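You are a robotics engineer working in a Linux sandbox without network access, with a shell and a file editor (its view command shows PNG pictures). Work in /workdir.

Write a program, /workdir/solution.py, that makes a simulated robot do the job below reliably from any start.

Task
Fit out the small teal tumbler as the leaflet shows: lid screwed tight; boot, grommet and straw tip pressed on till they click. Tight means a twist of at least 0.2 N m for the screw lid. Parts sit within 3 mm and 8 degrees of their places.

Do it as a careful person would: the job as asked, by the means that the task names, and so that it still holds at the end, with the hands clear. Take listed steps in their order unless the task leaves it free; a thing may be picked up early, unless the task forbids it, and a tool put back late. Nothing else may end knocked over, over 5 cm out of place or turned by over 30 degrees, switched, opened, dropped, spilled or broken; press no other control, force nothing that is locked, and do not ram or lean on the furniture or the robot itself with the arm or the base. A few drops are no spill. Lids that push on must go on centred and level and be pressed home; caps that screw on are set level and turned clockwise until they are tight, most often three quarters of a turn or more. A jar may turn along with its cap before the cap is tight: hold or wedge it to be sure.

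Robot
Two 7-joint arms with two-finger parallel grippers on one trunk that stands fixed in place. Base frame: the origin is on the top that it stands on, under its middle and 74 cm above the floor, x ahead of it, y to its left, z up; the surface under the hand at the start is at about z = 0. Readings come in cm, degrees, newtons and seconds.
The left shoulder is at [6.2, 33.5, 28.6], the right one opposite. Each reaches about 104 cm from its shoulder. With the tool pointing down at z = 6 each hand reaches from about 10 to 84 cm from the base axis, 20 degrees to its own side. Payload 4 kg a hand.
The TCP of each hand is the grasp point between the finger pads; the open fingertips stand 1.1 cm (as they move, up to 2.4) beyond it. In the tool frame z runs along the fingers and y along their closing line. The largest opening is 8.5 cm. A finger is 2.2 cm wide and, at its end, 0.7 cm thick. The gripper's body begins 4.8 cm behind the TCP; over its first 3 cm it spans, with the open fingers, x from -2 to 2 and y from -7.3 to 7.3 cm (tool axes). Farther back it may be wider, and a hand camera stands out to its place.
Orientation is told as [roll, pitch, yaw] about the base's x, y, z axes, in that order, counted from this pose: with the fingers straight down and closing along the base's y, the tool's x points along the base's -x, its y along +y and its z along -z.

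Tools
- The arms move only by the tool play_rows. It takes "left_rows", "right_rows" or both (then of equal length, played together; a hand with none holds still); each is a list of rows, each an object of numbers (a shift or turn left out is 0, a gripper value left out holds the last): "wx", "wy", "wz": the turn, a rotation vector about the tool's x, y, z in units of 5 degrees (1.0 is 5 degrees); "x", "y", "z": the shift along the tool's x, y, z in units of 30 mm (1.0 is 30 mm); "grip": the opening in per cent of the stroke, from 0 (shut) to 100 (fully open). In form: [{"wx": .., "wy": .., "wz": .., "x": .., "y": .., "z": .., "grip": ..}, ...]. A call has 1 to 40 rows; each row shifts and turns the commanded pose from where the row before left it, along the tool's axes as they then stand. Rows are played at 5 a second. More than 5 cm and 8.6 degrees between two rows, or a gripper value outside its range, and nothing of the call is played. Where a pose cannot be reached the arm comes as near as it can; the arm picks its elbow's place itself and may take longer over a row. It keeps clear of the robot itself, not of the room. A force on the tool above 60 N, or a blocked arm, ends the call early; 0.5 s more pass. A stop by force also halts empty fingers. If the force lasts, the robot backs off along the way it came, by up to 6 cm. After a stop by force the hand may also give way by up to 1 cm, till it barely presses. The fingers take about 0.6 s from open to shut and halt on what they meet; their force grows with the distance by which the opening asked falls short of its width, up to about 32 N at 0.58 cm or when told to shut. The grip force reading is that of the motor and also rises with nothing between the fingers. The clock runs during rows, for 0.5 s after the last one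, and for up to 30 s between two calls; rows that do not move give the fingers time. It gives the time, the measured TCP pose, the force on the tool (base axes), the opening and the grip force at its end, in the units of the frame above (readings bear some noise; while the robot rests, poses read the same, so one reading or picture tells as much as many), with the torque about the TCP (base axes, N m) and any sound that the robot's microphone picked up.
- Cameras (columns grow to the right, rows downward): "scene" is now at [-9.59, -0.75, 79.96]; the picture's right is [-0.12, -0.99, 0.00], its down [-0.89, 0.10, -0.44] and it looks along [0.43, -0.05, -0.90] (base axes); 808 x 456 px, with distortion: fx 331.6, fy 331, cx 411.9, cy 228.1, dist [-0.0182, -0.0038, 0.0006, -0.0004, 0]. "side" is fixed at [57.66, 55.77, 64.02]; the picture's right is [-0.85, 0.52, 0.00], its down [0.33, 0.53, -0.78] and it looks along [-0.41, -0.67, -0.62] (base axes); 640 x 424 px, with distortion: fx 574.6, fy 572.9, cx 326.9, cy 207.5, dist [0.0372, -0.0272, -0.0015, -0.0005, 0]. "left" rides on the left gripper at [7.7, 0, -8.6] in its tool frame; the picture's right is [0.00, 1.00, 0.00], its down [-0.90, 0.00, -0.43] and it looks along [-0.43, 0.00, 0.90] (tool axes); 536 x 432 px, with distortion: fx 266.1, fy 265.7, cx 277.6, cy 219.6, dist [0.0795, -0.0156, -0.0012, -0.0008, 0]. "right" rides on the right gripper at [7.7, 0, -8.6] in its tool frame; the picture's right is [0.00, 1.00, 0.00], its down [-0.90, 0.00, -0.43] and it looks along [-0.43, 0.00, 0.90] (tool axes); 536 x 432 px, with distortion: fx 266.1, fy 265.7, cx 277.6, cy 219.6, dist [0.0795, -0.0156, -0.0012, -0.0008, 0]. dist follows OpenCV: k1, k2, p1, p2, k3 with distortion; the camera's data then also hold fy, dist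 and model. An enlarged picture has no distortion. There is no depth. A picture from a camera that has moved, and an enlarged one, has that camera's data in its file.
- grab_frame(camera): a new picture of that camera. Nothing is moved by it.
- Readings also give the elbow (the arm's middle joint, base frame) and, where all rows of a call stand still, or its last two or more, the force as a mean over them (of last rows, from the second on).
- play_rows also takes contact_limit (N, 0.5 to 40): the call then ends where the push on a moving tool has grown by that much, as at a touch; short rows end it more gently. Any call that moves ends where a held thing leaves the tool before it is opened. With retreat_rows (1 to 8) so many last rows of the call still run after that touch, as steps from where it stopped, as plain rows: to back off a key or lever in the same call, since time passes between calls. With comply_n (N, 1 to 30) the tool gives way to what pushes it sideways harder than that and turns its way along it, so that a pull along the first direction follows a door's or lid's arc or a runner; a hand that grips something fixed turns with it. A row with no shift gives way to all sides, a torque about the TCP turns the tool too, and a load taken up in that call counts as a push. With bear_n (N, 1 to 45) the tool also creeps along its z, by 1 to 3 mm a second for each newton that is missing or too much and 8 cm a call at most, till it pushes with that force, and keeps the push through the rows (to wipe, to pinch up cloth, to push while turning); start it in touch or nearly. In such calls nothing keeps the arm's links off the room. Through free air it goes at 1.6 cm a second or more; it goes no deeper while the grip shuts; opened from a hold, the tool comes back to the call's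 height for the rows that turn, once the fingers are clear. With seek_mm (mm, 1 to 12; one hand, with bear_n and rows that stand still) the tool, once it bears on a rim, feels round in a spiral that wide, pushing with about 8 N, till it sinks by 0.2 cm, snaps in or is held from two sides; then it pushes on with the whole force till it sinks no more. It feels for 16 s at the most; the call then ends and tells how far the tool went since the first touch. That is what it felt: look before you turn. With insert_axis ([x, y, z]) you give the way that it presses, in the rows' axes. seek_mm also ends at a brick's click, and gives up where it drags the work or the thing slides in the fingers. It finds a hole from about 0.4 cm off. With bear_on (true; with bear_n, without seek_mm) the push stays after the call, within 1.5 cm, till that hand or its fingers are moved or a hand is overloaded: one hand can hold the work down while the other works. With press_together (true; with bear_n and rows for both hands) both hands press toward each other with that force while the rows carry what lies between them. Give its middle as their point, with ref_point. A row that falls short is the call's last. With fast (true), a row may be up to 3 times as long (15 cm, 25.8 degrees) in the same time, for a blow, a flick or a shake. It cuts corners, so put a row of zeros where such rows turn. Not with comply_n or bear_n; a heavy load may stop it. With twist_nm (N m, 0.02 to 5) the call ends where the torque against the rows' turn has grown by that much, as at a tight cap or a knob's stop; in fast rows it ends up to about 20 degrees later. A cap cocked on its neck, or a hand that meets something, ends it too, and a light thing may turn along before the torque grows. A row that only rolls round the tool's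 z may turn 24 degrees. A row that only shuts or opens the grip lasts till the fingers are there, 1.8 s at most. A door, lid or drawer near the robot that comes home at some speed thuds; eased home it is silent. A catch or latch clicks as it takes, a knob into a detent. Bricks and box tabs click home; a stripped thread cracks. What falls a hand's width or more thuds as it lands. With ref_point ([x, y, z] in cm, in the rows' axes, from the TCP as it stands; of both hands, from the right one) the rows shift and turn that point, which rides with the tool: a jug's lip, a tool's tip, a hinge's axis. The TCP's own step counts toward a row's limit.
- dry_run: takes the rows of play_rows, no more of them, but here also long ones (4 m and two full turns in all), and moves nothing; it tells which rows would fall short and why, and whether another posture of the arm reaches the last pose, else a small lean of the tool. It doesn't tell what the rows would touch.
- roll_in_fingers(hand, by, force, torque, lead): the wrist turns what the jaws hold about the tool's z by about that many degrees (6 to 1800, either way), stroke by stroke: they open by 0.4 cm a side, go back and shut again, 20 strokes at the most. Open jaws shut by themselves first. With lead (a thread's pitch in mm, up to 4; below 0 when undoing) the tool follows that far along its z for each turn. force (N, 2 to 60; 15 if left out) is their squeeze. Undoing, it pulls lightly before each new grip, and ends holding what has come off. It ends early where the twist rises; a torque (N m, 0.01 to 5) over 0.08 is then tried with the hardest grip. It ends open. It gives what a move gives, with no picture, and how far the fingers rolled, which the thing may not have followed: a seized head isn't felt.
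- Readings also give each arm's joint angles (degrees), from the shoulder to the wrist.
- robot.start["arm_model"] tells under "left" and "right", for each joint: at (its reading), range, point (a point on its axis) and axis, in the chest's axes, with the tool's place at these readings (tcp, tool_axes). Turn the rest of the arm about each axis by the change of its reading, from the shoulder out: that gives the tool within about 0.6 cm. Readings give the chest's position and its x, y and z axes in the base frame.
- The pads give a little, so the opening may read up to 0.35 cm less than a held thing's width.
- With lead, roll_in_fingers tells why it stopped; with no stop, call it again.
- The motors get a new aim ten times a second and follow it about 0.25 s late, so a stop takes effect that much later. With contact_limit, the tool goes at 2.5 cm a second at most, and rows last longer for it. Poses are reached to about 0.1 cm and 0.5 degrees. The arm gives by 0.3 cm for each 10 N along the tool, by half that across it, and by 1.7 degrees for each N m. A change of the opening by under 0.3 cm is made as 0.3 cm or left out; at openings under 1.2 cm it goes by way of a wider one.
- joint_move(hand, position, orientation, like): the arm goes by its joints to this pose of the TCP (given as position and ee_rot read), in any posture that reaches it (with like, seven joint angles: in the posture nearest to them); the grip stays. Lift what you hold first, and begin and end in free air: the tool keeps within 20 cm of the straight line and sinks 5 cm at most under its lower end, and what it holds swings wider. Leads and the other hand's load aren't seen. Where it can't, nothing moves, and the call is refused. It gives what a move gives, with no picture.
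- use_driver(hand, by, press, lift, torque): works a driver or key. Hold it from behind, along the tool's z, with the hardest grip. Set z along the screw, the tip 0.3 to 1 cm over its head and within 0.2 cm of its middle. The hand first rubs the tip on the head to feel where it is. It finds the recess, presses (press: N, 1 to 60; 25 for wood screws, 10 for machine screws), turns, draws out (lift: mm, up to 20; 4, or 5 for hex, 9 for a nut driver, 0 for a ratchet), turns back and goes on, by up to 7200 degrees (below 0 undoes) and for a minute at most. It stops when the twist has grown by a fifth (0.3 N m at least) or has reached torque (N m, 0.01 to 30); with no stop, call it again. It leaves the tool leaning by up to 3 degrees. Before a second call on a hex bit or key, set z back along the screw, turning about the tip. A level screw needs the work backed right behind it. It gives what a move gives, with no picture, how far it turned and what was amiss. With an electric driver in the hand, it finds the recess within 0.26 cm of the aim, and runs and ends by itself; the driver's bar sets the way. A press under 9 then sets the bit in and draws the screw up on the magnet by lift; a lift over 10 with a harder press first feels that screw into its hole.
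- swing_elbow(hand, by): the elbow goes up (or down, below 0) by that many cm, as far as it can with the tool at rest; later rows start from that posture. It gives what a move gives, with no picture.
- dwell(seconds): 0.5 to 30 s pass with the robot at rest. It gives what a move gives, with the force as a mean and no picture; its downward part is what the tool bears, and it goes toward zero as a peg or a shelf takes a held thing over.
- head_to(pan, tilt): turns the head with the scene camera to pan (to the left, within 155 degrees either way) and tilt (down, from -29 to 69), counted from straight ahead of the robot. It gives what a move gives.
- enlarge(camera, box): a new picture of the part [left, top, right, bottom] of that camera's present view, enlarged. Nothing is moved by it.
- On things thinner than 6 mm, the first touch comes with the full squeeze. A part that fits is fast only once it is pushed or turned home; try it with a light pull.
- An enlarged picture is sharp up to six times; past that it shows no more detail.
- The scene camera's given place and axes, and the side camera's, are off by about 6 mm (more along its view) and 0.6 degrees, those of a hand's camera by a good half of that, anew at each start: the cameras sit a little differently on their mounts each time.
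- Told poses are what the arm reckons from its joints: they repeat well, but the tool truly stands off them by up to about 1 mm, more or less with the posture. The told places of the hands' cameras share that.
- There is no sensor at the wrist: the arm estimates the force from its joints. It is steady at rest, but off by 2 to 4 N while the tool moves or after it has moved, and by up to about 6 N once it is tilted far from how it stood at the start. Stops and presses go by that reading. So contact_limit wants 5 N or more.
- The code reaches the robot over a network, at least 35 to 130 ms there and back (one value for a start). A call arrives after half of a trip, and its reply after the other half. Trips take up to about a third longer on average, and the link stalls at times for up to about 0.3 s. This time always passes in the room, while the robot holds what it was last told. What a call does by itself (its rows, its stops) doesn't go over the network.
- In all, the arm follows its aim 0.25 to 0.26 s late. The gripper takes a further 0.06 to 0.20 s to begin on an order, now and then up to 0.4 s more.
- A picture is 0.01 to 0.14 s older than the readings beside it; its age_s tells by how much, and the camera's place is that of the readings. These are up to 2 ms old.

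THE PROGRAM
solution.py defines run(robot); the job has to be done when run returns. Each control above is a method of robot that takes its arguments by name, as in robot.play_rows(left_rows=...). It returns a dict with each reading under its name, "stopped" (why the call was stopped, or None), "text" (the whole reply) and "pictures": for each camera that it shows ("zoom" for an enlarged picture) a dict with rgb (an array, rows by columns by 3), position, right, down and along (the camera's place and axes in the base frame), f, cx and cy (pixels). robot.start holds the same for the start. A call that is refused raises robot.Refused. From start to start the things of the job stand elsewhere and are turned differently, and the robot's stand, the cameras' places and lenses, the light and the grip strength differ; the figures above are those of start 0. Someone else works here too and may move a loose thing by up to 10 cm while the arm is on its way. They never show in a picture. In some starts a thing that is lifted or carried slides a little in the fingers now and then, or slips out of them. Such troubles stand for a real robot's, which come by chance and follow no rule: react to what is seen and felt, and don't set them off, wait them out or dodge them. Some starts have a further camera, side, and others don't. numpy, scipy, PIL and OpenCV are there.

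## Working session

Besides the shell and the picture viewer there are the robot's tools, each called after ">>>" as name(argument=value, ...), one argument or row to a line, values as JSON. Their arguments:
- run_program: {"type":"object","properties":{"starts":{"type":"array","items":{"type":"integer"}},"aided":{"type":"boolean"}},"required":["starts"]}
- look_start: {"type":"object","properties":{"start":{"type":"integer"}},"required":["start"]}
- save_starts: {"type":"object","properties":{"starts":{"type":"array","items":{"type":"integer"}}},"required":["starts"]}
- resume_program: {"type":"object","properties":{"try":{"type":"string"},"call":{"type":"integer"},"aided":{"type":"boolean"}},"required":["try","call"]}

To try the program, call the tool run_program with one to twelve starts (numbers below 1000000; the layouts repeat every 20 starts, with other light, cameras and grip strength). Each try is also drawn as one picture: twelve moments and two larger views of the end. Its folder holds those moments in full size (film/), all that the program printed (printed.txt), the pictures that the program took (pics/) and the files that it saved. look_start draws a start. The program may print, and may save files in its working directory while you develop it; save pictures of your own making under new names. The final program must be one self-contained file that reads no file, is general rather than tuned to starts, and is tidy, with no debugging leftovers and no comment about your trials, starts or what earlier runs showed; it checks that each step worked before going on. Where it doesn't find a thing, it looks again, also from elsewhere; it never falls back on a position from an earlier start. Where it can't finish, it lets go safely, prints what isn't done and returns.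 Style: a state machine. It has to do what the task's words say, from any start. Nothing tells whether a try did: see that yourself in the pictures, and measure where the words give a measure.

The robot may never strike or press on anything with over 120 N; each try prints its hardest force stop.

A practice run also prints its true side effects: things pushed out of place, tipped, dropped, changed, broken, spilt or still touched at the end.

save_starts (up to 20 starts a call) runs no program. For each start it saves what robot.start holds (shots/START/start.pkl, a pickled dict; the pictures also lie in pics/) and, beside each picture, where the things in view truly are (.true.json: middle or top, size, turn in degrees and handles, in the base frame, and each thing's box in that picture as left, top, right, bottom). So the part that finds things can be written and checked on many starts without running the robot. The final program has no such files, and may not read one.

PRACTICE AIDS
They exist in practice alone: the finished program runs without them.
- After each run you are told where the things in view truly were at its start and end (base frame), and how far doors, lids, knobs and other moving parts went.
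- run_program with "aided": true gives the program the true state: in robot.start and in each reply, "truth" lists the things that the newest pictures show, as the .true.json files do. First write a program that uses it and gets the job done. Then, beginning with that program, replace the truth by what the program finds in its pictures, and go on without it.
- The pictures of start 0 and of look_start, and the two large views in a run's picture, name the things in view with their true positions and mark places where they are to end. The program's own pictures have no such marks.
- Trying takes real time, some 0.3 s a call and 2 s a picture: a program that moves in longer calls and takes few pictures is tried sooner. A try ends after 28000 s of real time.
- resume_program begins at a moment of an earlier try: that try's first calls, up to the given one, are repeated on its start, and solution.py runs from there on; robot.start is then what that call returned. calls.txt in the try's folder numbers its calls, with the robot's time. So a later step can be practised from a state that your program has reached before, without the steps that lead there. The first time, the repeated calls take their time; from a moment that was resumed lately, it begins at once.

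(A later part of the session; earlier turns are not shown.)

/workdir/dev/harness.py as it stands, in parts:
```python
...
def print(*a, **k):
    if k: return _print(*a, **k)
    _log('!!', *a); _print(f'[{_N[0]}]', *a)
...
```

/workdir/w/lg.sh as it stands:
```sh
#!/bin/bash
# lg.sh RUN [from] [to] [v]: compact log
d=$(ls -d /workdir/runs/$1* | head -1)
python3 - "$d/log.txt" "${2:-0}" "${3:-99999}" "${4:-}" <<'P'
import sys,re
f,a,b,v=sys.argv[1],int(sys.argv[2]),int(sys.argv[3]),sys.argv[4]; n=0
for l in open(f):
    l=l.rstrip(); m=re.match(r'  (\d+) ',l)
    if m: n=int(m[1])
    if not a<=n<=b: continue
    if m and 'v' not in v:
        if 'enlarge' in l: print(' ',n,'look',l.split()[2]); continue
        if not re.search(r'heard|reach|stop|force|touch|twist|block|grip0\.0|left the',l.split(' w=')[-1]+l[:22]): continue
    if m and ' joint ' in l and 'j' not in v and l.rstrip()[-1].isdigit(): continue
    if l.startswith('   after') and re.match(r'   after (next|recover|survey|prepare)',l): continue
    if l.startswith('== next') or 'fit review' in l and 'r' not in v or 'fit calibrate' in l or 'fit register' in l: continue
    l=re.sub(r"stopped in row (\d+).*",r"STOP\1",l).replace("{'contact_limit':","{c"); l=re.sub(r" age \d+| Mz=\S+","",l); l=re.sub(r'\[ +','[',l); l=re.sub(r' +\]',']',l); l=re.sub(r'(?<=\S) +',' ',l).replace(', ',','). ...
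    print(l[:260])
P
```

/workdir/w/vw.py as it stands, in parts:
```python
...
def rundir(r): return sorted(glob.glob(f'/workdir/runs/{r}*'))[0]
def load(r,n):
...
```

>>> run_program(
  starts=[322,324,326,327,328,329,330,334],
  aided=true,
)

```text
start 322: the program ran to its end; ended at 1541 s after 669 calls; force stops 0; side effects: none; picture: runs/031_start322/film.png
truly, at the start (base frame, cm): silicone boot middle [27.3, -13.4, 1.3], turned -86.0 degrees; ring handle middle [26.4, 9.2, 5.9], turned -98.0 degrees; seal ring middle [28.3, 19.0, 2.9], turned -98.0 degrees; drinking straw middle [39.5, -34.4, 9.1], turned -87.0 degrees; daisy topper middle [28.3, -30.6, 3.2], turned -87.0 degrees; small teal tumbler middle [40.0, 1.9, 4.6], turned -100.0 degrees; screw lid middle [36.7, -21.4, 2.8], turned -123.0 degrees; straw grommet middle [27.9, -25.1, 2.0], turned -87.0 degrees; straw tip middle [28.6, -36.1, 3.9], turned -87.0 degrees; tumbler leaflet middle [59.0, -11.0, 13.3], turned -90.0 degrees; cup parts board middle [32.9, 12.0, 4.6], turned -98.0 degrees; mica tub middle [66.5, -72.0, 3.5], turned -74.0 degrees; lid parts board middle [34.2, -30.2, 1.7], turned -87.0 degrees; purple t-shirt middle [15.1, -79.0, 2.8], its own corners (two of the hem, then the upper outer ends) [[13.3, -85.3, 0.2], [22.0, -82.4, 0.2], [24.7, -79.4, 0.1], [6.9, -83.4, 0.1]], the middle of its top edge [17.2, -69.0, 0.2], 20% lying open
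truly, at the end (base frame, cm): silicone boot middle [27.5, -13.4, 1.3], turned -138.0 degrees; ring handle middle [26.1, -13.7, 8.4], turned -166.0 degrees; seal ring middle [27.5, -13.4, 12.9], turned -156.0 degrees; drinking straw middle [27.5, -13.4, 10.1], turned -16.0 degrees; daisy topper middle [27.5, -13.4, 15.3], turned 134.0 degrees; small teal tumbler middle [27.5, -13.4, 6.8], turned -165.0 degrees; screw lid middle [27.5, -13.4, 12.8], turned 88.0 degrees; straw grommet middle [27.5, -13.4, 14.0], turned -105.0 degrees; straw tip middle [27.5, -13.4, 19.3], turned -33.0 degrees
[60] FORCED DROP tumbler [ 27.25 -13.46  19.93]
[62] tumbler: the left arm was stopped: the held thing left the tool (forced)
[318] FORCED DROP straw [ 27.58 -13.48  37.1 ]
[320] straw: it slipped out of the fingers
[356] FORCED DROP daisy [ 28.34 -30.59   8.92]
[358] daisy: it slipped out of the fingers
[374] daisy: it is not where it was seen
[437] daisy: the daisy is nowhere to be seen
[458] daisy: it is not seen in its place
[471] daisy: it is not seen in its place
[484] daisy: it is not where it was seen
[669] The tumbler is fitted out.
cpu 575

start 324: the program ran to its end; ended at 1109 s after 577 calls; force stops 0; side effects: none; picture: runs/031_start324/film.png
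truly, at the start (base frame, cm): silicone boot middle [24.0, -10.6, 1.3], turned -70.0 degrees; ring handle middle [23.5, 5.2, 5.9], turned -87.0 degrees; seal ring middle [23.5, 15.1, 2.9], turned -87.0 degrees; drinking straw middle [34.9, -33.8, 9.1], turned -85.0 degrees; daisy topper middle [23.6, -30.3, 3.2], turned -85.0 degrees; small teal tumbler middle [32.6, 11.7, 4.6], turned -78.0 degrees; screw lid middle [31.8, -19.7, 2.4], turned 68.0 degrees; straw grommet middle [25.7, -19.9, 0.8], turned -159.0 degrees; straw tip middle [24.0, -35.8, 3.9], turned -85.0 degrees; tumbler leaflet middle [53.2, -10.1, 13.3], turned -91.0 degrees; cup parts board middle [29.3, 9.1, 4.6], turned -87.0 degrees; mica tub middle [61.5, -72.0, 3.5], turned -74.0 degrees; lid parts board middle [29.6, -29.8, 1.7], turned -85.0 degrees
truly, at the end (base frame, cm): silicone boot middle [24.4, -10.5, 1.3], turned -120.0 degrees; ring handle middle [22.9, -10.5, 8.4], turned 178.0 degrees; seal ring middle [24.4, -10.5, 12.9], turned -164.0 degrees; drinking straw middle [24.3, -10.5, 10.1], turned -68.0 degrees; daisy topper middle [24.4, -10.5, 15.3], turned -1.0 degrees; small teal tumbler middle [24.4, -10.5, 6.8], turned -129.0 degrees; screw lid middle [24.4, -10.5, 12.8], turned -142.0 degrees; straw grommet middle [24.4, -10.5, 14.0], turned -152.0 degrees; straw tip middle [24.3, -10.5, 19.3], turned -115.0 degrees
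[92] handle: it has moved
[107] handle: it is not where it was seen
[324] FORCED DROP grommet [ 24.28 -10.64  21.75]
[326] grommet: it slipped out of the fingers
[410] daisy: it catches on the way in
[456] FORCED DROP tip [ 26.31 -25.37  20.75]
[458] tip: the left arm was stopped: the held thing left the tool (forced)
[577] The tumbler is fitted out.
cpu 244

start 326: the program ran to its end; ended at 1009 s after 542 calls; force stops 0; side effects: none; picture: runs/031_start326/film.png
truly, at the start (base frame, cm): silicone boot middle [21.7, -7.6, 1.3], turned -69.0 degrees; ring handle middle [23.1, 10.5, 5.9], turned -80.0 degrees; seal ring middle [21.8, 20.4, 2.9], turned -80.0 degrees; drinking straw middle [33.7, -30.0, 9.1], turned -89.0 degrees; daisy topper middle [22.6, -25.8, 3.2], turned -89.0 degrees; small teal tumbler middle [33.4, 12.0, 4.6], turned 23.0 degrees; screw lid middle [30.1, -22.4, 2.8], turned -62.0 degrees; straw grommet middle [22.5, -20.3, 2.0], turned -89.0 degrees; straw tip middle [22.7, -31.3, 3.9], turned -89.0 degrees; tumbler leaflet middle [52.8, -10.6, 13.3], turned -90.0 degrees; cup parts board middle [28.4, 15.2, 4.6], turned -80.0 degrees; lid parts board middle [28.6, -25.6, 1.7], turned -89.0 degrees; mica tub middle [61.5, -67.0, 3.5], turned -74.0 degrees
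truly, at the end (base frame, cm): silicone boot middle [21.8, -7.4, 1.3], turned -114.0 degrees; ring handle middle [20.5, -6.7, 8.4], turned 152.0 degrees; seal ring middle [21.8, -7.4, 12.9], turned -67.0 degrees; drinking straw middle [21.8, -7.3, 10.1], turned -59.0 degrees; daisy topper middle [21.8, -7.4, 15.3], turned -87.0 degrees; small teal tumbler middle [21.8, -7.4, 6.8], turned 179.0 degrees; screw lid middle [21.8, -7.4, 12.8], turned 165.0 degrees; straw grommet middle [21.8, -7.4, 14.0], turned -90.0 degrees; straw tip middle [21.8, -7.4, 19.3], turned -77.0 degrees
[65] FORCED DROP tumbler [21.47 -7.6  19.93]
[67] tumbler: it slipped out of the fingers
[108] FORCED DROP handle [17.78  4.1  22.61]
[110] handle: the right arm was stopped: the held thing left the tool (forced)
[124] handle: it is not where it was seen
[242] FORCED DROP seal [23.76 20.47  9.25]
[542] The tumbler is fitted out.
cpu 210

start 327: the program ran to its end; ended at 1050 s after 611 calls; force stops 0; side effects: none; picture: runs/031_start327/film.png
truly, at the start (base frame, cm): silicone boot middle [21.5, -4.1, 1.3], turned -84.0 degrees; ring handle middle [23.2, 8.9, 5.9], turned -87.0 degrees; seal ring middle [23.2, 18.9, 2.9], turned -87.0 degrees; drinking straw middle [34.7, -29.8, 9.1], turned -88.0 degrees; daisy topper middle [23.5, -25.7, 3.2], turned -88.0 degrees; small teal tumbler middle [32.5, 17.9, 4.6], turned -16.0 degrees; screw lid middle [31.5, -20.5, 2.8], turned 105.0 degrees; straw grommet middle [23.3, -20.2, 2.0], turned -88.0 degrees; straw tip middle [23.7, -31.2, 3.9], turned -88.0 degrees; mica tub middle [61.5, -67.0, 3.5], turned -75.0 degrees; tumbler leaflet middle [54.3, -15.1, 13.3], turned -96.0 degrees; cup parts board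 middle [29.0, 12.9, 4.6], turned -87.0 degrees; lid parts board middle [29.5, -25.4, 1.7], turned -88.0 degrees
truly, at the end (base frame, cm): silicone boot middle [21.5, -4.4, 1.3], turned -127.0 degrees; ring handle middle [20.1, -4.9, 8.4], turned -163.0 degrees; seal ring middle [21.5, -4.4, 12.9], turned -140.0 degrees; drinking straw middle [21.6, -4.4, 10.1], turned -91.0 degrees; daisy topper middle [21.5, -4.4, 15.3], turned -103.0 degrees; small teal tumbler middle [21.5, -4.4, 6.8], turned 17.0 degrees; screw lid middle [21.5, -4.4, 12.8], turned 17.0 degrees; straw grommet middle [21.5, -4.4, 14.0], turned -88.0 degrees; straw tip middle [21.3, -4.4, 19.3], turned -62.0 degrees
[145] FORCED DROP seal [24.6  17.45 16.29]
[147] seal: the right arm was stopped: the held thing left the tool (forced)
[165] seal: it has moved
[201] seal: it catches on the way in
[212] seal: it catches on the way in
[241] FORCED DROP lid [ 28.3  -10.98  18.34]
[243] lid: the right arm was stopped: the held thing left the tool (forced)
[529] FORCED DROP tip [ 23.75 -31.5    9.83]
[531] tip: it slipped out of the fingers
[611] The tumbler is fitted out.
cpu 137

start 328: the program ran to its end; ended at 707 s after 384 calls; force stops 0; side effects: none; picture: runs/031_start328/film.png
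truly, at the start (base frame, cm): silicone boot middle [22.8, 0.7, 1.3], turned -91.0 degrees; ring handle middle [22.0, 18.0, 5.9], turned -97.0 degrees; seal ring middle [23.7, 27.8, 2.9], turned -97.0 degrees; drinking straw middle [31.3, -25.0, 9.1], turned -95.0 degrees; daisy topper middle [20.7, -19.6, 3.2], turned -95.0 degrees; small teal tumbler middle [37.3, 25.8, 4.6], turned -107.0 degrees; screw lid middle [33.7, -20.4, 2.8], turned 173.0 degrees; straw grommet middle [22.6, -9.8, 1.0], turned -62.0 degrees; straw tip middle [20.2, -25.1, 3.9], turned -95.0 degrees; tumbler leaflet middle [53.1, -4.5, 13.3], turned -88.0 degrees; mica tub middle [61.5, -62.0, 3.5], turned -74.0 degrees; cup parts board middle [28.4, 20.9, 4.6], turned -97.0 degrees; lid parts board middle [26.7, -20.1, 1.7], turned -95.0 degrees
truly, at the end (base frame, cm): silicone boot middle [23.0, 0.9, 1.3], turned -91.0 degrees; ring handle middle [22.3, -0.3, 8.4], turned -120.0 degrees; seal ring middle [41.5, -3.2, 0.9], turned 41.0 degrees; drinking straw middle [31.3, -25.0, 9.1], turned -95.0 degrees; daisy topper middle [20.7, -19.6, 3.2], turned -95.0 degrees; small teal tumbler middle [23.0, 0.9, 6.8], turned 15.0 degrees; screw lid middle [33.7, -20.4, 2.8], turned 173.0 degrees; straw grommet middle [22.6, -9.8, 1.0], turned -62.0 degrees; straw tip middle [20.2, -25.1, 3.9], turned -95.0 degrees
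[146] FORCED DROP seal [26.95 14.32 18.83]
[148] seal: the right arm was stopped: the held thing left the tool (forced)
[165] seal: it is not where it was seen
[229] seal: the seal is nowhere to be seen
[243] seal: the tumbler is not where it was
[257] seal: it is not seen in its place
[264] seal: the tumbler is not where it was
[279] seal: the tumbler is not where it was
[294] seal: the tumbler is not where it was
[309] seal: the tumbler is not where it was
[324] seal: the tumbler is not where it was
[339] seal: the tumbler is not where it was
[354] seal: the tumbler is not where it was
[369] seal: the tumbler is not where it was
[384] Not done: seal, lid, grommet, straw, daisy, tip
cpu 194

start 329: the program ran to its end; ended at 1264 s after 662 calls; force stops 0; side effects: none; picture: runs/031_start329/film.png
truly, at the start (base frame, cm): silicone boot middle [26.7, -0.7, 1.3], turned -74.0 degrees; ring handle middle [26.1, 17.6, 5.9], turned -97.0 degrees; seal ring middle [27.8, 27.4, 2.9], turned -97.0 degrees; drinking straw middle [35.9, -26.9, 9.1], turned -101.0 degrees; daisy topper middle [25.9, -20.5, 3.2], turned -101.0 degrees; small teal tumbler middle [37.3, 16.2, 4.6], turned -46.0 degrees; screw lid middle [40.2, -20.8, 2.8], turned 122.0 degrees; straw grommet middle [26.9, -15.1, 2.0], turned -101.0 degrees; straw tip middle [24.9, -25.9, 3.9], turned -101.0 degrees; tumbler leaflet middle [61.5, 12.9, 13.3], turned -92.0 degrees; lid parts board middle [31.8, -21.6, 1.7], turned -101.0 degrees; cup parts board middle [32.5, 20.5, 4.6], turned -97.0 degrees
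truly, at the end (base frame, cm): silicone boot middle [27.1, -0.8, 1.3], turned -117.0 degrees; ring handle middle [25.8, -1.3, 8.4], turned -163.0 degrees; seal ring middle [27.1, -0.9, 12.9], turned -109.0 degrees; drinking straw middle [27.1, -0.9, 10.1], turned 102.0 degrees; daisy topper middle [28.3, 6.9, 0.6], turned -34.0 degrees; small teal tumbler middle [27.1, -0.8, 6.8], turned -178.0 degrees; screw lid middle [27.1, -0.8, 12.8], turned 79.0 degrees; straw grommet middle [27.1, -0.8, 14.0], turned -141.0 degrees; straw tip middle [24.9, -25.9, 3.9], turned -101.0 degrees
[175] lid: it catches on the way in
[186] lid: it catches on the way in
[329] FORCED DROP straw [ 35.6  -13.22  29.26]
[331] straw: the right arm was stopped: the held thing left the tool (forced)
[355] straw: the fingers missed the straw
[446] FORCED DROP daisy [27.04 -0.88 25.73]
[448] daisy: the left arm was stopped: the held thing left the tool (forced)
[467] daisy: it is not seen in its place
[475] daisy: it is not seen in its place
[489] daisy: no hand can take it
[506] daisy: no hand can take it
[524] daisy: no hand can take it
[543] daisy: no hand can take it
[561] daisy: no hand can take it
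[577] daisy: no hand can take it
[594] daisy: no hand can take it
[611] daisy: no hand can take it
[628] daisy: no hand can take it
[646] daisy: no hand can take it
[662] Not done: daisy, tip
cpu 339

start 330: the program ran to its end; ended at 1209 s after 624 calls; force stops 0; side effects: none; picture: runs/031_start330/film.png
truly, at the start (base frame, cm): silicone boot middle [26.8, -1.9, 1.3], turned -110.0 degrees; ring handle middle [27.4, 15.8, 5.9], turned -73.0 degrees; seal ring middle [25.0, 25.5, 2.9], turned -73.0 degrees; drinking straw middle [34.9, -27.5, 9.1], turned -104.0 degrees; daisy topper middle [25.3, -20.5, 3.2], turned -104.0 degrees; small teal tumbler middle [34.7, 22.2, 4.6], turned -177.0 degrees; screw lid middle [35.1, -17.4, 2.8], turned 74.0 degrees; straw grommet middle [26.6, -15.1, 2.0], turned -104.0 degrees; straw tip middle [24.0, -25.8, 3.9], turned -104.0 degrees; tumbler leaflet middle [59.3, -9.8, 13.3], turned -83.0 degrees; cup parts board middle [32.0, 21.1, 4.6], turned -73.0 degrees; lid parts board middle [31.1, -21.9, 1.7], turned -104.0 degrees
truly, at the end (base frame, cm): silicone boot middle [30.5, 1.5, 1.3], turned -166.0 degrees; ring handle middle [31.0, 2.9, 8.4], turned 71.0 degrees; seal ring middle [30.5, 1.5, 12.9], turned -133.0 degrees; drinking straw middle [27.0, -10.6, 0.4], turned -104.0 degrees; daisy topper middle [25.3, -20.5, 3.2], turned -104.0 degrees; small teal tumbler middle [30.5, 1.5, 6.8], turned -146.0 degrees; screw lid middle [30.5, 1.5, 12.8], turned -27.0 degrees; straw grommet middle [30.5, 1.5, 14.0], turned -103.0 degrees; straw tip middle [24.0, -25.8, 3.9], turned -104.0 degrees
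[105] FORCED DROP handle [27.07 -1.91 19.11]
[107] handle: the left arm was stopped: the held thing left the tool (forced)
[122] handle: it sits askew
[130] handle: it sits askew
[138] handle: the right hand fell short: stopped in row 3 (right hand): the held thing left the tool; the commanded pose is now the measured one
[153] handle: it is not seen in its place
[156] handle: it sits too high
[240] FORCED DROP lid [34.9  -7.94 18.65]
[242] lid: the right arm was stopped: the held thing left the tool (forced)
[406] FORCED DROP straw [ 37.39 -13.11  29.34]
[408] straw: the right arm was stopped: the held thing left the tool (forced)
[429] straw: it has moved
[446] straw: no hand can take it
[469] straw: it has moved
[486] straw: no hand can take it
[501] straw: no hand can take it
[518] straw: it lies elsewhere
[522] straw: it lies elsewhere
[531] straw: no hand can take it
[558] straw: it has moved
[574] straw: no hand can take it
[594] straw: it has moved
[609] straw: no hand can take it
[624] Not done: straw, daisy, tip
cpu 285

start 334: the program ran to its end; ended at 1491 s after 812 calls; force stops 0; side effects: mica gold tipped; mica gold was pushed out of place; picture: runs/031_start334/film.png
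truly, at the start (base frame, cm): silicone boot middle [17.1, 11.8, 1.3], turned -70.0 degrees; ring handle middle [18.1, 27.8, 5.9], turned -90.0 degrees; seal ring middle [18.6, 37.7, 2.9], turned -90.0 degrees; drinking straw middle [26.0, -14.2, 9.1], turned -106.0 degrees; daisy topper middle [16.7, -6.8, 3.2], turned -106.0 degrees; small teal tumbler middle [31.1, 26.4, 4.6], turned -61.0 degrees; screw lid middle [30.0, -8.8, 2.8], turned -33.0 degrees; straw grommet middle [18.2, -1.5, 2.0], turned -106.0 degrees; straw tip middle [15.1, -12.1, 3.9], turned -106.0 degrees; tumbler leaflet middle [50.3, 10.3, 13.3], turned -88.0 degrees; lid parts board middle [22.4, -8.5, 1.7], turned -106.0 degrees; cup parts board middle [24.1, 31.4, 4.6], turned -90.0 degrees; mica tub middle [57.5, 65.0, 3.5], turned -104.0 degrees
truly, at the end (base frame, cm): silicone boot middle [17.1, 11.9, 1.3], turned -116.0 degrees; ring handle middle [15.7, 11.3, 8.4], turned -154.0 degrees; seal ring middle [17.0, 11.9, 12.9], turned -40.0 degrees; drinking straw middle [17.0, 11.9, 10.1], turned -24.0 degrees; daisy topper middle [17.1, 11.8, 15.3], turned -94.0 degrees; small teal tumbler middle [17.1, 11.9, 6.8], turned 1.0 degrees; screw lid middle [17.1, 11.9, 12.8], turned -124.0 degrees; straw grommet middle [17.1, 11.9, 14.0], turned -143.0 degrees; straw tip middle [11.7, 7.2, 0.6], turned -120.0 degrees
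[169] seal: the right arm was stopped: stopped (right hand): the held thing left the tool; the commanded pose is now the measured one
[198] seal: the tumbler is not where it was
[214] seal: the tumbler is not where it was
[362] FORCED DROP grommet [17.16 11.95 21.69]
[364] grommet: the right arm was stopped: the held thing left the tool (forced)
[406] FORCED DROP straw [16.94 11.82 37.07]
[408] straw: the left arm was stopped: the held thing left the tool (forced)
[509] FORCED DROP tip [16.73  3.17 23.69]
[511] tip: the left arm was stopped: the held thing left the tool (forced)
[529] tip: it is not where it was seen
[549] tip: it is not where it was seen
[584] tip: it is not where it was seen
[663] tip: the tip is nowhere to be seen
[679] tip: it is not seen in its place
[682] tip: it is not seen in its place
[698] tip: it is not where it was seen
[725] tip: it has moved
[745] tip: it has moved
[761] tip: no hand can take it
[785] tip: the right arm finds no free way
[798] tip: it is not where it was seen
[812] Not done: tip
cpu 271
```

```bash
cd /workdir; w/lg.sh 031_start328 146 280 | cut -c1-200 | grep -v "board\|look scene\|look_for.* \(tip\|lid\|straw\|daisy\|grommet\)\|settled:\(tip\|lid\|straw\|daisy\|grommet\)" | head -90
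```

```text
!! FORCED DROP seal [26.95 14.32 18.83]
  148 r grip0.0 t=250.7 p=[26.95,14.33,18.83] r=[-4.1,-0.6,-100.2] F=[0.3,-0.1,-0.1] w=0.0 T[41.5,-3.2,0.9]/13 T[23.0,0.9,6.8]/0
   after line_up cpu 0.2: seal at [24.82 14.64 16.57] err [-16.68 17.84 15.67] tilt 4.1/13
!! seal: the right arm was stopped: the held thing left the tool (forced)
== recover seal [148]
== survey seal [150]
     look_for 0.82 seal at [39.75 -4.36 0.63] err [-1.75 -1.16 -0.27] tilt 9.7/13
     fit settled:seal score 0.85 shown 1.00 step [0.01 -0. 0.] [0.06 -0.57 0.]
== inspect seal [159]
  165 look left
     fit look_for:seal score 0.18 shown 1.00 step [0.78 0.6 0.48] [0.02 -0.02 1.1]
     look_for 0.22 seal at [40.16 -3.44 1.66] err [-1.34 -0.24 0.76] tilt 154.2/13
     fit look_for:seal score 0.18 shown 1.00 step [0.78 0.6 0.48] [0.02 -0.02 1.1]
     look_for 0.15 seal at [40.46 -3.76 1.23] err [-1.04 -0.56 0.33] tilt 10.3/13
   after inspect cpu 3.2: seal: none
!! seal: it is not where it was seen
== recover seal [165]
== survey seal [167]
== search seal [176]
  181 look left
     look_for 0.18 seal at [37.88 8.12 1.4] err [-3.62 11.32 0.5] tilt 138.1/13
  185 look left
     look_for 0.33 seal at [32.41 3.86 1.19] err [-9.09 7.06 0.29] tilt 28.1/13
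  193 look right
     look_for 0.36 seal at [34.81 -21.63 2.86] err [-6.69 -18.43 1.96] tilt 21.6/13
  197 look right
     look_for 0.22 seal at [21.64 -19.38 3.02] err [-19.86 -16.18 2.12] tilt 33.9/13
  200 look right
     look_for 0.23 seal at [7.59 -29.17 1.32] err [-33.91 -25.97 0.42] tilt 25.0/13
  207 look left
     look_for 0.25 seal at [43.81 18.62 0.49] err [2.31 21.82 -0.41] tilt 180.0/13
  212 look left
     look_for 0.29 seal at [24.67 7.33 1.3] err [-16.83 10.53 0.4] tilt 21.8/13
  217 look left
     look_for 0.20 seal at [28.16 7.67 1.26] err [-13.34 10.87 0.36] tilt 20.1/13
  223 look right
     look_for 0.11 seal at [32.36 -42.61 1.47] err [-9.14 -39.41 0.57] tilt 150.0/13
  229 look left
     look_for 0.27 seal at [17.2 52.01 1.66] err [-24.3 55.21 0.76] tilt 155.0/13
   after search cpu 21.9: seal at [21.32 -0.37 12.93] err [-20.18 2.83 12.03] tilt 0.0/13
!! seal: the seal is nowhere to be seen
== recover seal [229]
== survey seal [231]
== check seal [238]
  243 look left
     fit cup_shift score 0.24 shown 0.78 step [1.13 0.98 -0.] [0. 0. 0.]
   after check cpu 0.6: seal at [21.23 -0.38 12.93] err [-20.27 2.82 12.03] tilt 0.0/13
!! seal: the tumbler is not where it was
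== recover seal [243]
== survey seal [245]
== check seal [253]
  257 look left
     fit cup_shift score 0.00 shown 0.00 step [0. 0. 0.] [0. 0. 0.]
     fit <genexpr>:seal score 0.02 shown 1.00 step [0.01 0.02 -0.17] [-0.01 0.01 -0.]
     fit <genexpr>:seal score 0.16 shown 1.00 step [0.67 0.57 0.92] [-6.61 0.4 0.08]
     look_on_cup seal: none
!! seal: it is not seen in its place
   after check cpu 1.7: seal at [21.2 -0.42 12.93] err [-20.3 2.78 12.03] tilt 0.0/13
== check seal [257]
  264 look right
     fit cup_shift score 0.16 shown 0.76 step [1.06 0.77 0.] [0. 0. 0.]
   after check cpu 0.6: seal at [21.2 -0.42 12.93] err [-20.3 2.78 12.03] tilt 0.0/13
!! seal: the tumbler is not where it was
== recover seal [264]
== survey seal [266]
== check seal [274]
  279 look right
     fit cup_shift score 0.19 shown 0.78 step [1.04 1.01 0.] [0. 0. 0.]
   after check cpu 0.6: seal at [21.23 -0.47 12.93] err [-20.27 2.73 12.03] tilt 0.0/13
!! seal: the tumbler is not where it was
== recover seal [279]
```

View /workdir/runs/031_start334/film.png

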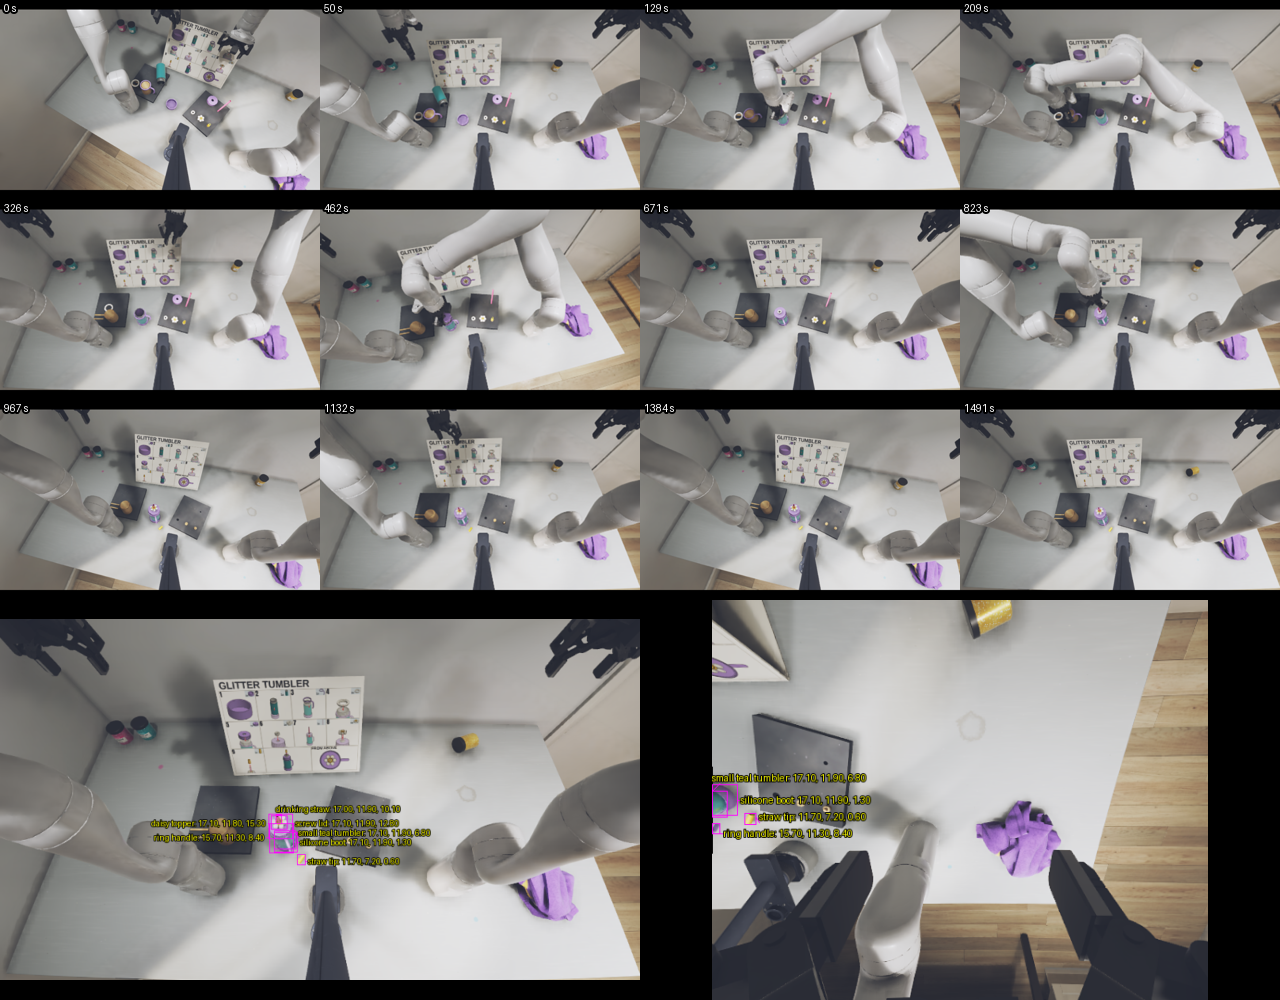

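```bash
cd /workdir; grep -n "fit register\|== survey\|review:\(board\|post\|leaflet\)\|:board" runs/031_start328/log.txt | head -40; cat > w/t22.py <<'EOF'
exec(open('/workdir/w/vw.py').read())
r=sys.argv[1]; L=open(rundir(r)+'/log.txt').read(); import re
for n in map(int,re.findall(r'  (\d+) enlarge scene',L)[::3][:4]):
    D=pickle.load(open(f'{rundir(r)}/view_{n+1:04d}.pkl','rb')); T=D['truth']
    print(n,'cam',D['camera'][:3,3],[ (k,np.round(p[:2,3],2)) for k,p in D['poses'].items() if p is not None and k[:4] in('boar','boot','post')], T['cup parts board']['centre'],T['lid parts board']['centre'],T['silicone boot']['centre'])
EOF
python3 w/t22.py 031_start328
```

```text
28:== survey boot [21]
32:     fit register score 0.85 shown 1.00 step [-1.33 -1.27 -0.03] [-0.85  0.81 -0.12]
33:     fit register score 0.85 shown 1.00 step [-0.23 -0.49 -0.1 ] [-0.32  0.14 -0.03]
34:     fit register score 0.88 shown 1.00 step [ 0.08  0.32 -0.01] [ 0.21 -0.05 -0.01]
69:     fit review:board score 0.65 shown 0.10 step [0.15 1.23 0.  ] [-0.    0.   -0.35]
70:     fit review:board score 0.65 shown 0.20 step [1.79 1.07 0.  ] [0.   0.01 0.17]
87:     fit review:board score 0.74 shown 0.46 step [ 1.66  1.04 -0.  ] [-0.01  0.    0.08]
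88:     fit review:leaflet score 0.98 shown 0.12 step [1.79 1.14 0.  ] [ 0.01 -0.01  0.3 ]
177:     fit review:board score 0.79 shown 0.67 step [-0.01  0.16  0.  ] [ 0.    0.03 -0.03]
178:     fit review:post score 0.62 shown 0.75 step [1.78 1.24 0.01] [-0.01 -0.01 -0.  ]
259:     fit review:board score 0.91 shown 0.46 step [0.13 0.06 0.  ] [ 0.04 -0.01  0.03]
260:     fit review:post score 0.92 shown 0.31 step [0.04 0.04 0.  ] [ 0. -0.  0.]
290:== survey seal [150]
298:     fit register score 0.42 shown 1.00 step [ 0.05  0.04 -0.  ] [ 0.    0.   -0.04]
299:     fit <genexpr>:board score 0.85 shown 1.00 step [-1.78 -1.29 -0.03] [ 0.03 -0.01  0.  ]
300:     fit <genexpr>:board score 0.93 shown 0.99 step [-0.03 -0.02  0.01] [-0.03  0.04  0.03]
328:     fit review:board score 0.94 shown 0.19 step [ 1.73  1.06 -0.  ] [-0.01  0.    0.13]
329:     fit review:leaflet score 0.82 shown 0.16 step [1.62 0.07 0.  ] [-0.   -0.    0.28]
340:== survey seal [167]
348:     fit register score 0.57 shown 1.00 step [ 0.22 -0.33 -0.  ] [-0.   -0.    0.17]
349:     fit <genexpr>:board score 0.83 shown 1.00 step [-1.64 -1.35 -0.02] [ 0.04 -0.   -0.16]
350:     fit <genexpr>:board score 0.89 shown 0.96 step [-0.02 -0.04  0.01] [-0.04  0.04 -0.17]
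439:== survey seal [231]
445:     fit register score 0.54 shown 1.00 step [-0.22  0.88  0.  ] [-0.  0. -0.]
446:     fit <genexpr>:board score 0.85 shown 1.00 step [-1.67 -1.32 -0.03] [ 0.02 -0.02 -0.17]
447:     fit <genexpr>:board score 0.92 shown 0.97 step [-0.05 -0.07  0.02] [-0.02  0.01 -0.17]
479:== survey seal [245]
486:     fit register score 0.57 shown 1.00 step [ 0.27 -0.35  0.  ] [-0.  0.  0.]
487:     fit <genexpr>:board score 0.86 shown 1.00 step [-1.71 -1.38 -0.02] [ 0.03 -0.01 -0.16]
488:     fit <genexpr>:board score 0.90 shown 0.96 step [-0.08 -0.1   0.01] [-0.04  0.04 -0.14]
533:== survey seal [266]
540:     fit register score 0.57 shown 1.00 step [ 0.3  -0.35  0.  ] [-0.    0.   -0.05]
541:     fit <genexpr>:board score 0.82 shown 1.00 step [-1.73 -1.43 -0.03] [ 0.04 -0.01 -0.11]
542:     fit <genexpr>:board score 0.89 shown 0.96 step [-0.09 -0.13  0.01] [-0.03  0.04 -0.13]
574:== survey seal [281]
581:     fit register score 0.56 shown 1.00 step [-0.27  0.88  0.  ] [-0.    0.   -0.02]
582:     fit <genexpr>:board score 0.87 shown 1.00 step [-1.78 -1.38 -0.03] [ 0.02 -0.03 -0.1 ]
583:     fit <genexpr>:board score 0.93 shown 0.97 step [-0.11 -0.14  0.02] [-0.03  0.01 -0.16]
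615:== survey seal [296]
622:     fit register score 0.57 shown 1.00 step [ 0.27 -0.36  0.  ] [-0.  0. -0.]
24 cam [-10.76  -1.48  79.16] [('board0', array([26.62, 19.8 ])), ('board1', array([ 24.87, -21.09])), ('post', array([20.36, 18.28]))] [28.4, 20.9, 4.6] [26.7, -20.1, 1.7] [22.8, 0.7, 1.3]
157 cam [-10.81  -1.55  79.16] [('board0', array([28.4 , 21.06])), ('board1', array([ 24.87, -21.09])), ('post', array([22.18, 19.56])), ('boot', array([22.79,  0.79]))] [28.4, 20.9, 4.6] [26.7, -20.1, 1.7] [23.0, 0.9, 1.3]
174 cam [-10.81   0.03  79.16] [('board0', array([28.4 , 21.06])), ('board1', array([ 24.87, -21.09])), ('post', array([22.18, 19.56])), ('boot', array([21.24, -0.32]))] [28.4, 20.9, 4.6] [26.7, -20.1, 1.7] [23.0, 0.9, 1.3]
236 cam [-11.03  -2.97  79.16] [('board0', array([28.4 , 21.06])), ('board1', array([ 24.87, -21.09])), ('post', array([22.18, 19.56])), ('boot', array([21.32, -0.37]))] [28.4, 20.9, 4.6] [26.7, -20.1, 1.7] [23.0, 0.9, 1.3]
```

```bash
cd /workdir; w/lg.sh 031_start329 476 507 | cut -c1-200 | grep -v "look scene\|<genexpr>:board\|look_for.* \(tip\|lid\|straw\|grommet\)\|settled:\(tip\|lid\|straw\|grommet\)" | head -30;  w/lg.sh 031_start330 408 487 | cut -c1-200 | grep -v "look scene\|<genexpr>:board\|look_for.* \(tip\|lid\|daisy\|grommet\)\|settled:\(tip\|lid\|daisy\|grommet\)" | head -70
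```

```text
     look_for 0.74 daisy at [28.24 6.9 0.52] err [-0.06 0. -0.08] tilt 0.0/180
     fit settled:daisy score 0.74 shown 1.00 step [-0. -0. -0.] [-0. -0. -0.11]
== inspect daisy [483]
  488 look left
     fit look_for:daisy score 0.70 shown 1.00 step [0.11 -0.06 0.01] [0. 0.01 -0.2]
     look_for 0.58 daisy at [28.33 6.83 0.56] err [0.03 -0.07 -0.04] tilt 0.0/180
  489 look left
     fit look_for:daisy score 0.92 shown 1.00 step [0.04 0.03 0.06] [0.14 -0.11 -0.21]
     look_for 0.72 daisy at [28.37 6.86 0.61] err [0.07 -0.04 0.01] tilt 0.2/180
     fit settled:daisy score 0.92 shown 1.00 step [0.01 0.01 0.02] [-0. -0. -0.01]
   after inspect cpu 7.7: daisy at [28.35 6.81 0.57] err [0.05 -0.09 -0.03] tilt 0.0/180
== pick daisy [489]
   after pick cpu 0.0: daisy at [28.35 6.81 0.57] err [0.05 -0.09 -0.03] tilt 0.0/180
!! daisy: no hand can take it
== recover daisy [489]
== survey daisy [491]
     look_for 0.76 daisy at [28.25 6.87 0.51] err [-0.05 -0.03 -0.09] tilt 0.5/180
     fit settled:daisy score 0.77 shown 1.00 step [0. -0. -0.] [-0. -0. -0.08]
== inspect daisy [499]
  505 look left
     fit look_for:daisy score 0.71 shown 1.00 step [0.11 -0.01 0.05] [0.01 -0.01 0.54]
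     look_for 0.65 daisy at [28.38 6.92 0.78] err [0.08 0.02 0.18] tilt 2.1/180
  506 look left
     fit look_for:daisy score 0.90 shown 1.00 step [-0.03 -0.08 -0.15] [-0.01 -0.1 0.48]
     look_for 0.83 daisy at [28.35 6.84 0.63] err [0.05 -0.06 0.03] tilt 0.2/180
     fit settled:daisy score 0.90 shown 1.00 step [0. 0. 0.01] [-0. -0. 0.03]
   after inspect cpu 7.9: daisy at [28.34 6.82 0.56] err [0.04 -0.08 -0.04] tilt 0.0/180
== pick daisy [506]
   after pick cpu 0.0: daisy at [28.34 6.82 0.56] err [0.04 -0.08 -0.04] tilt 0.0/180
!! daisy: no hand can take it
  408 r grip0.0 t=755.3 p=[37.39,-13.11,29.33] r=[0.3,0.3,-164.6] F=[-0.4,-0.9,-1.5] w=0.0 T[27.2,-10.6,1.8]/81 T[30.5,1.5,6.8]/0
   after line_up cpu 0.1: straw at [37.49 -13.12 20.45] err [10.29 -2.52 18.65] tilt 0.6/81
!! straw: the right arm was stopped: the held thing left the tool (forced)
== recover straw [408]
== survey straw [410]
     look_for 0.59 straw at [27.02 -10.47 0.37] err [0.02 0.13 -0.03] tilt 90.0/90
     fit settled:straw score 0.55 shown 1.00 step [-0.05 0.02 -0.] [0. 0. -0.3]
     fit settled:straw score 0.66 shown 1.00 step [0. -0. -0.] [0. 0. -0.01]
== inspect straw [417]
  423 look left
     fit look_for:straw score 0.59 shown 1.00 step [-0. -0.03 -0.01] [0. 0.01 -0.11]
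     look_for 0.63 straw at [27.2 -11.23 2.33] err [0.2 -0.63 1.93] tilt 90.0/90
     fit settled:straw score 0.76 shown 0.94 step [-0.08 0.02 0.] [0. 0. -0.02]
     fit settled:straw score 0.32 shown 1.00 step [0.05 0.02 0.] [-0. -0. 1.03]
   after inspect cpu 3.0: straw at [27.19 -11.19 2.2] err [0.19 -0.59 1.8] tilt 90.0/90
== pick straw [423]
  429 look left
     fit pick:straw score 0.42 shown 0.94 step [0.1 0.38 0.] [-0. -0. -0.06]
   after pick cpu 0.6: straw at [27.19 -11.19 2.2] err [0.19 -0.59 1.8] tilt 90.0/90
!! straw: it has moved
== recover straw [429]
== survey straw [431]
     look_for 0.74 straw at [26.22 -10.28 2.15] err [-0.78 0.32 1.75] tilt 87.0/90
     fit settled:straw score 0.69 shown 1.00 step [0.18 -0.04 0.] [0. 0. 0.13]
     fit settled:straw score 0.81 shown 1.00 step [-0.02 0.01 -0.] [0. 0. 0.04]
== inspect straw [441]
  446 look right
     fit look_for:straw score 0.84 shown 1.00 step [0.02 -0.01 -0.04] [0. 0.01 -0.56]
     look_for 0.81 straw at [27.07 -10.53 0.38] err [0.07 0.07 -0.02] tilt 90.2/90
     fit settled:straw score 0.41 shown 0.93 step [0. 0.01 -0.] [-0. -0. -0.2]
     fit settled:straw score 0.84 shown 1.00 step [-0.01 -0. -0.] [0. 0. 0.03]
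   after inspect cpu 2.6: straw at [27.06 -10.52 0.4] err [0.06 0.08 -0.] tilt 90.0/90
== pick straw [446]
   after pick cpu 0.2: straw at [27.06 -10.52 0.4] err [0.06 0.08 -0.] tilt 90.0/90
!! straw: no hand can take it
== recover straw [446]
== survey straw [448]
     look_for 0.71 straw at [26.13 -10.34 2.19] err [-0.87 0.26 1.79] tilt 93.1/90
     fit settled:straw score 0.67 shown 1.00 step [0.17 -0.04 0.] [0. 0. 0.04]
     fit settled:straw score 0.78 shown 1.00 step [-0.02 0. -0.] [0. 0. -0.08]
== inspect straw [456]
  462 look left
     fit look_for:straw score 0.65 shown 0.93 step [0.04 0.01 -0.01] [0. 0.01 0.05]
     look_for 0.65 straw at [27.73 -11.21 1.43] err [0.73 -0.61 1.03] tilt 77.8/90
     fit settled:straw score 0.26 shown 1.00 step [-0.05 -0.05 -0.] [0.3 0.91 0.78]
     fit settled:straw score 0.66 shown 0.81 step [0.42 -0.11 -0.] [-0.43 -1.77 -0.78]
   after inspect cpu 2.8: straw at [27.73 -11.21 1.43] err [0.73 -0.61 1.03] tilt 77.8/90
== pick straw [462]
  469 look left
     fit pick:straw score 0.38 shown 1.00 step [-0.23 0.14 -0.] [-0.71 0.16 -3.39]
   after pick cpu 0.7: straw at [27.73 -11.21 1.43] err [0.73 -0.61 1.03] tilt 77.8/90
!! straw: it has moved
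== recover straw [469]
== survey straw [471]
     look_for 0.73 straw at [26.91 -10.52 0.52] err [-0.09 0.08 0.12] tilt 90.7/90
     fit settled:straw score 0.68 shown 1.00 step [0.2 -0.05 0.] [0. 0. 0.06]
     fit settled:straw score 0.79 shown 1.00 step [0.01 -0.01 -0.] [0. 0. -0.03]
== inspect straw [481]
  486 look right
     fit look_for:straw score 0.65 shown 1.00 step [0.15 -0.03 -0.01] [0. 0.01 -0.49]
     look_for 0.68 straw at [27.41 -10.69 0.31] err [0.41 -0.09 -0.09] tilt 94.0/90
     fit settled:straw score 0.35 shown 1.00 step [0.01 0.03 -0.] [0. 0. 1.41]
     fit settled:straw score 0.64 shown 1.00 step [-0.28 0.07 -0.] [0. 0. 1.67]
   after inspect cpu 2.4: straw at [27.15 -10.58 0.4] err [0.15 0.02 -0.] tilt 90.0/90
== pick straw [486]
   after pick cpu 0.2: straw at [27.15 -10.58 0.4] err [0.15 0.02 -0.] tilt 90.0/90
!! straw: no hand can take it
== recover straw [486]
```

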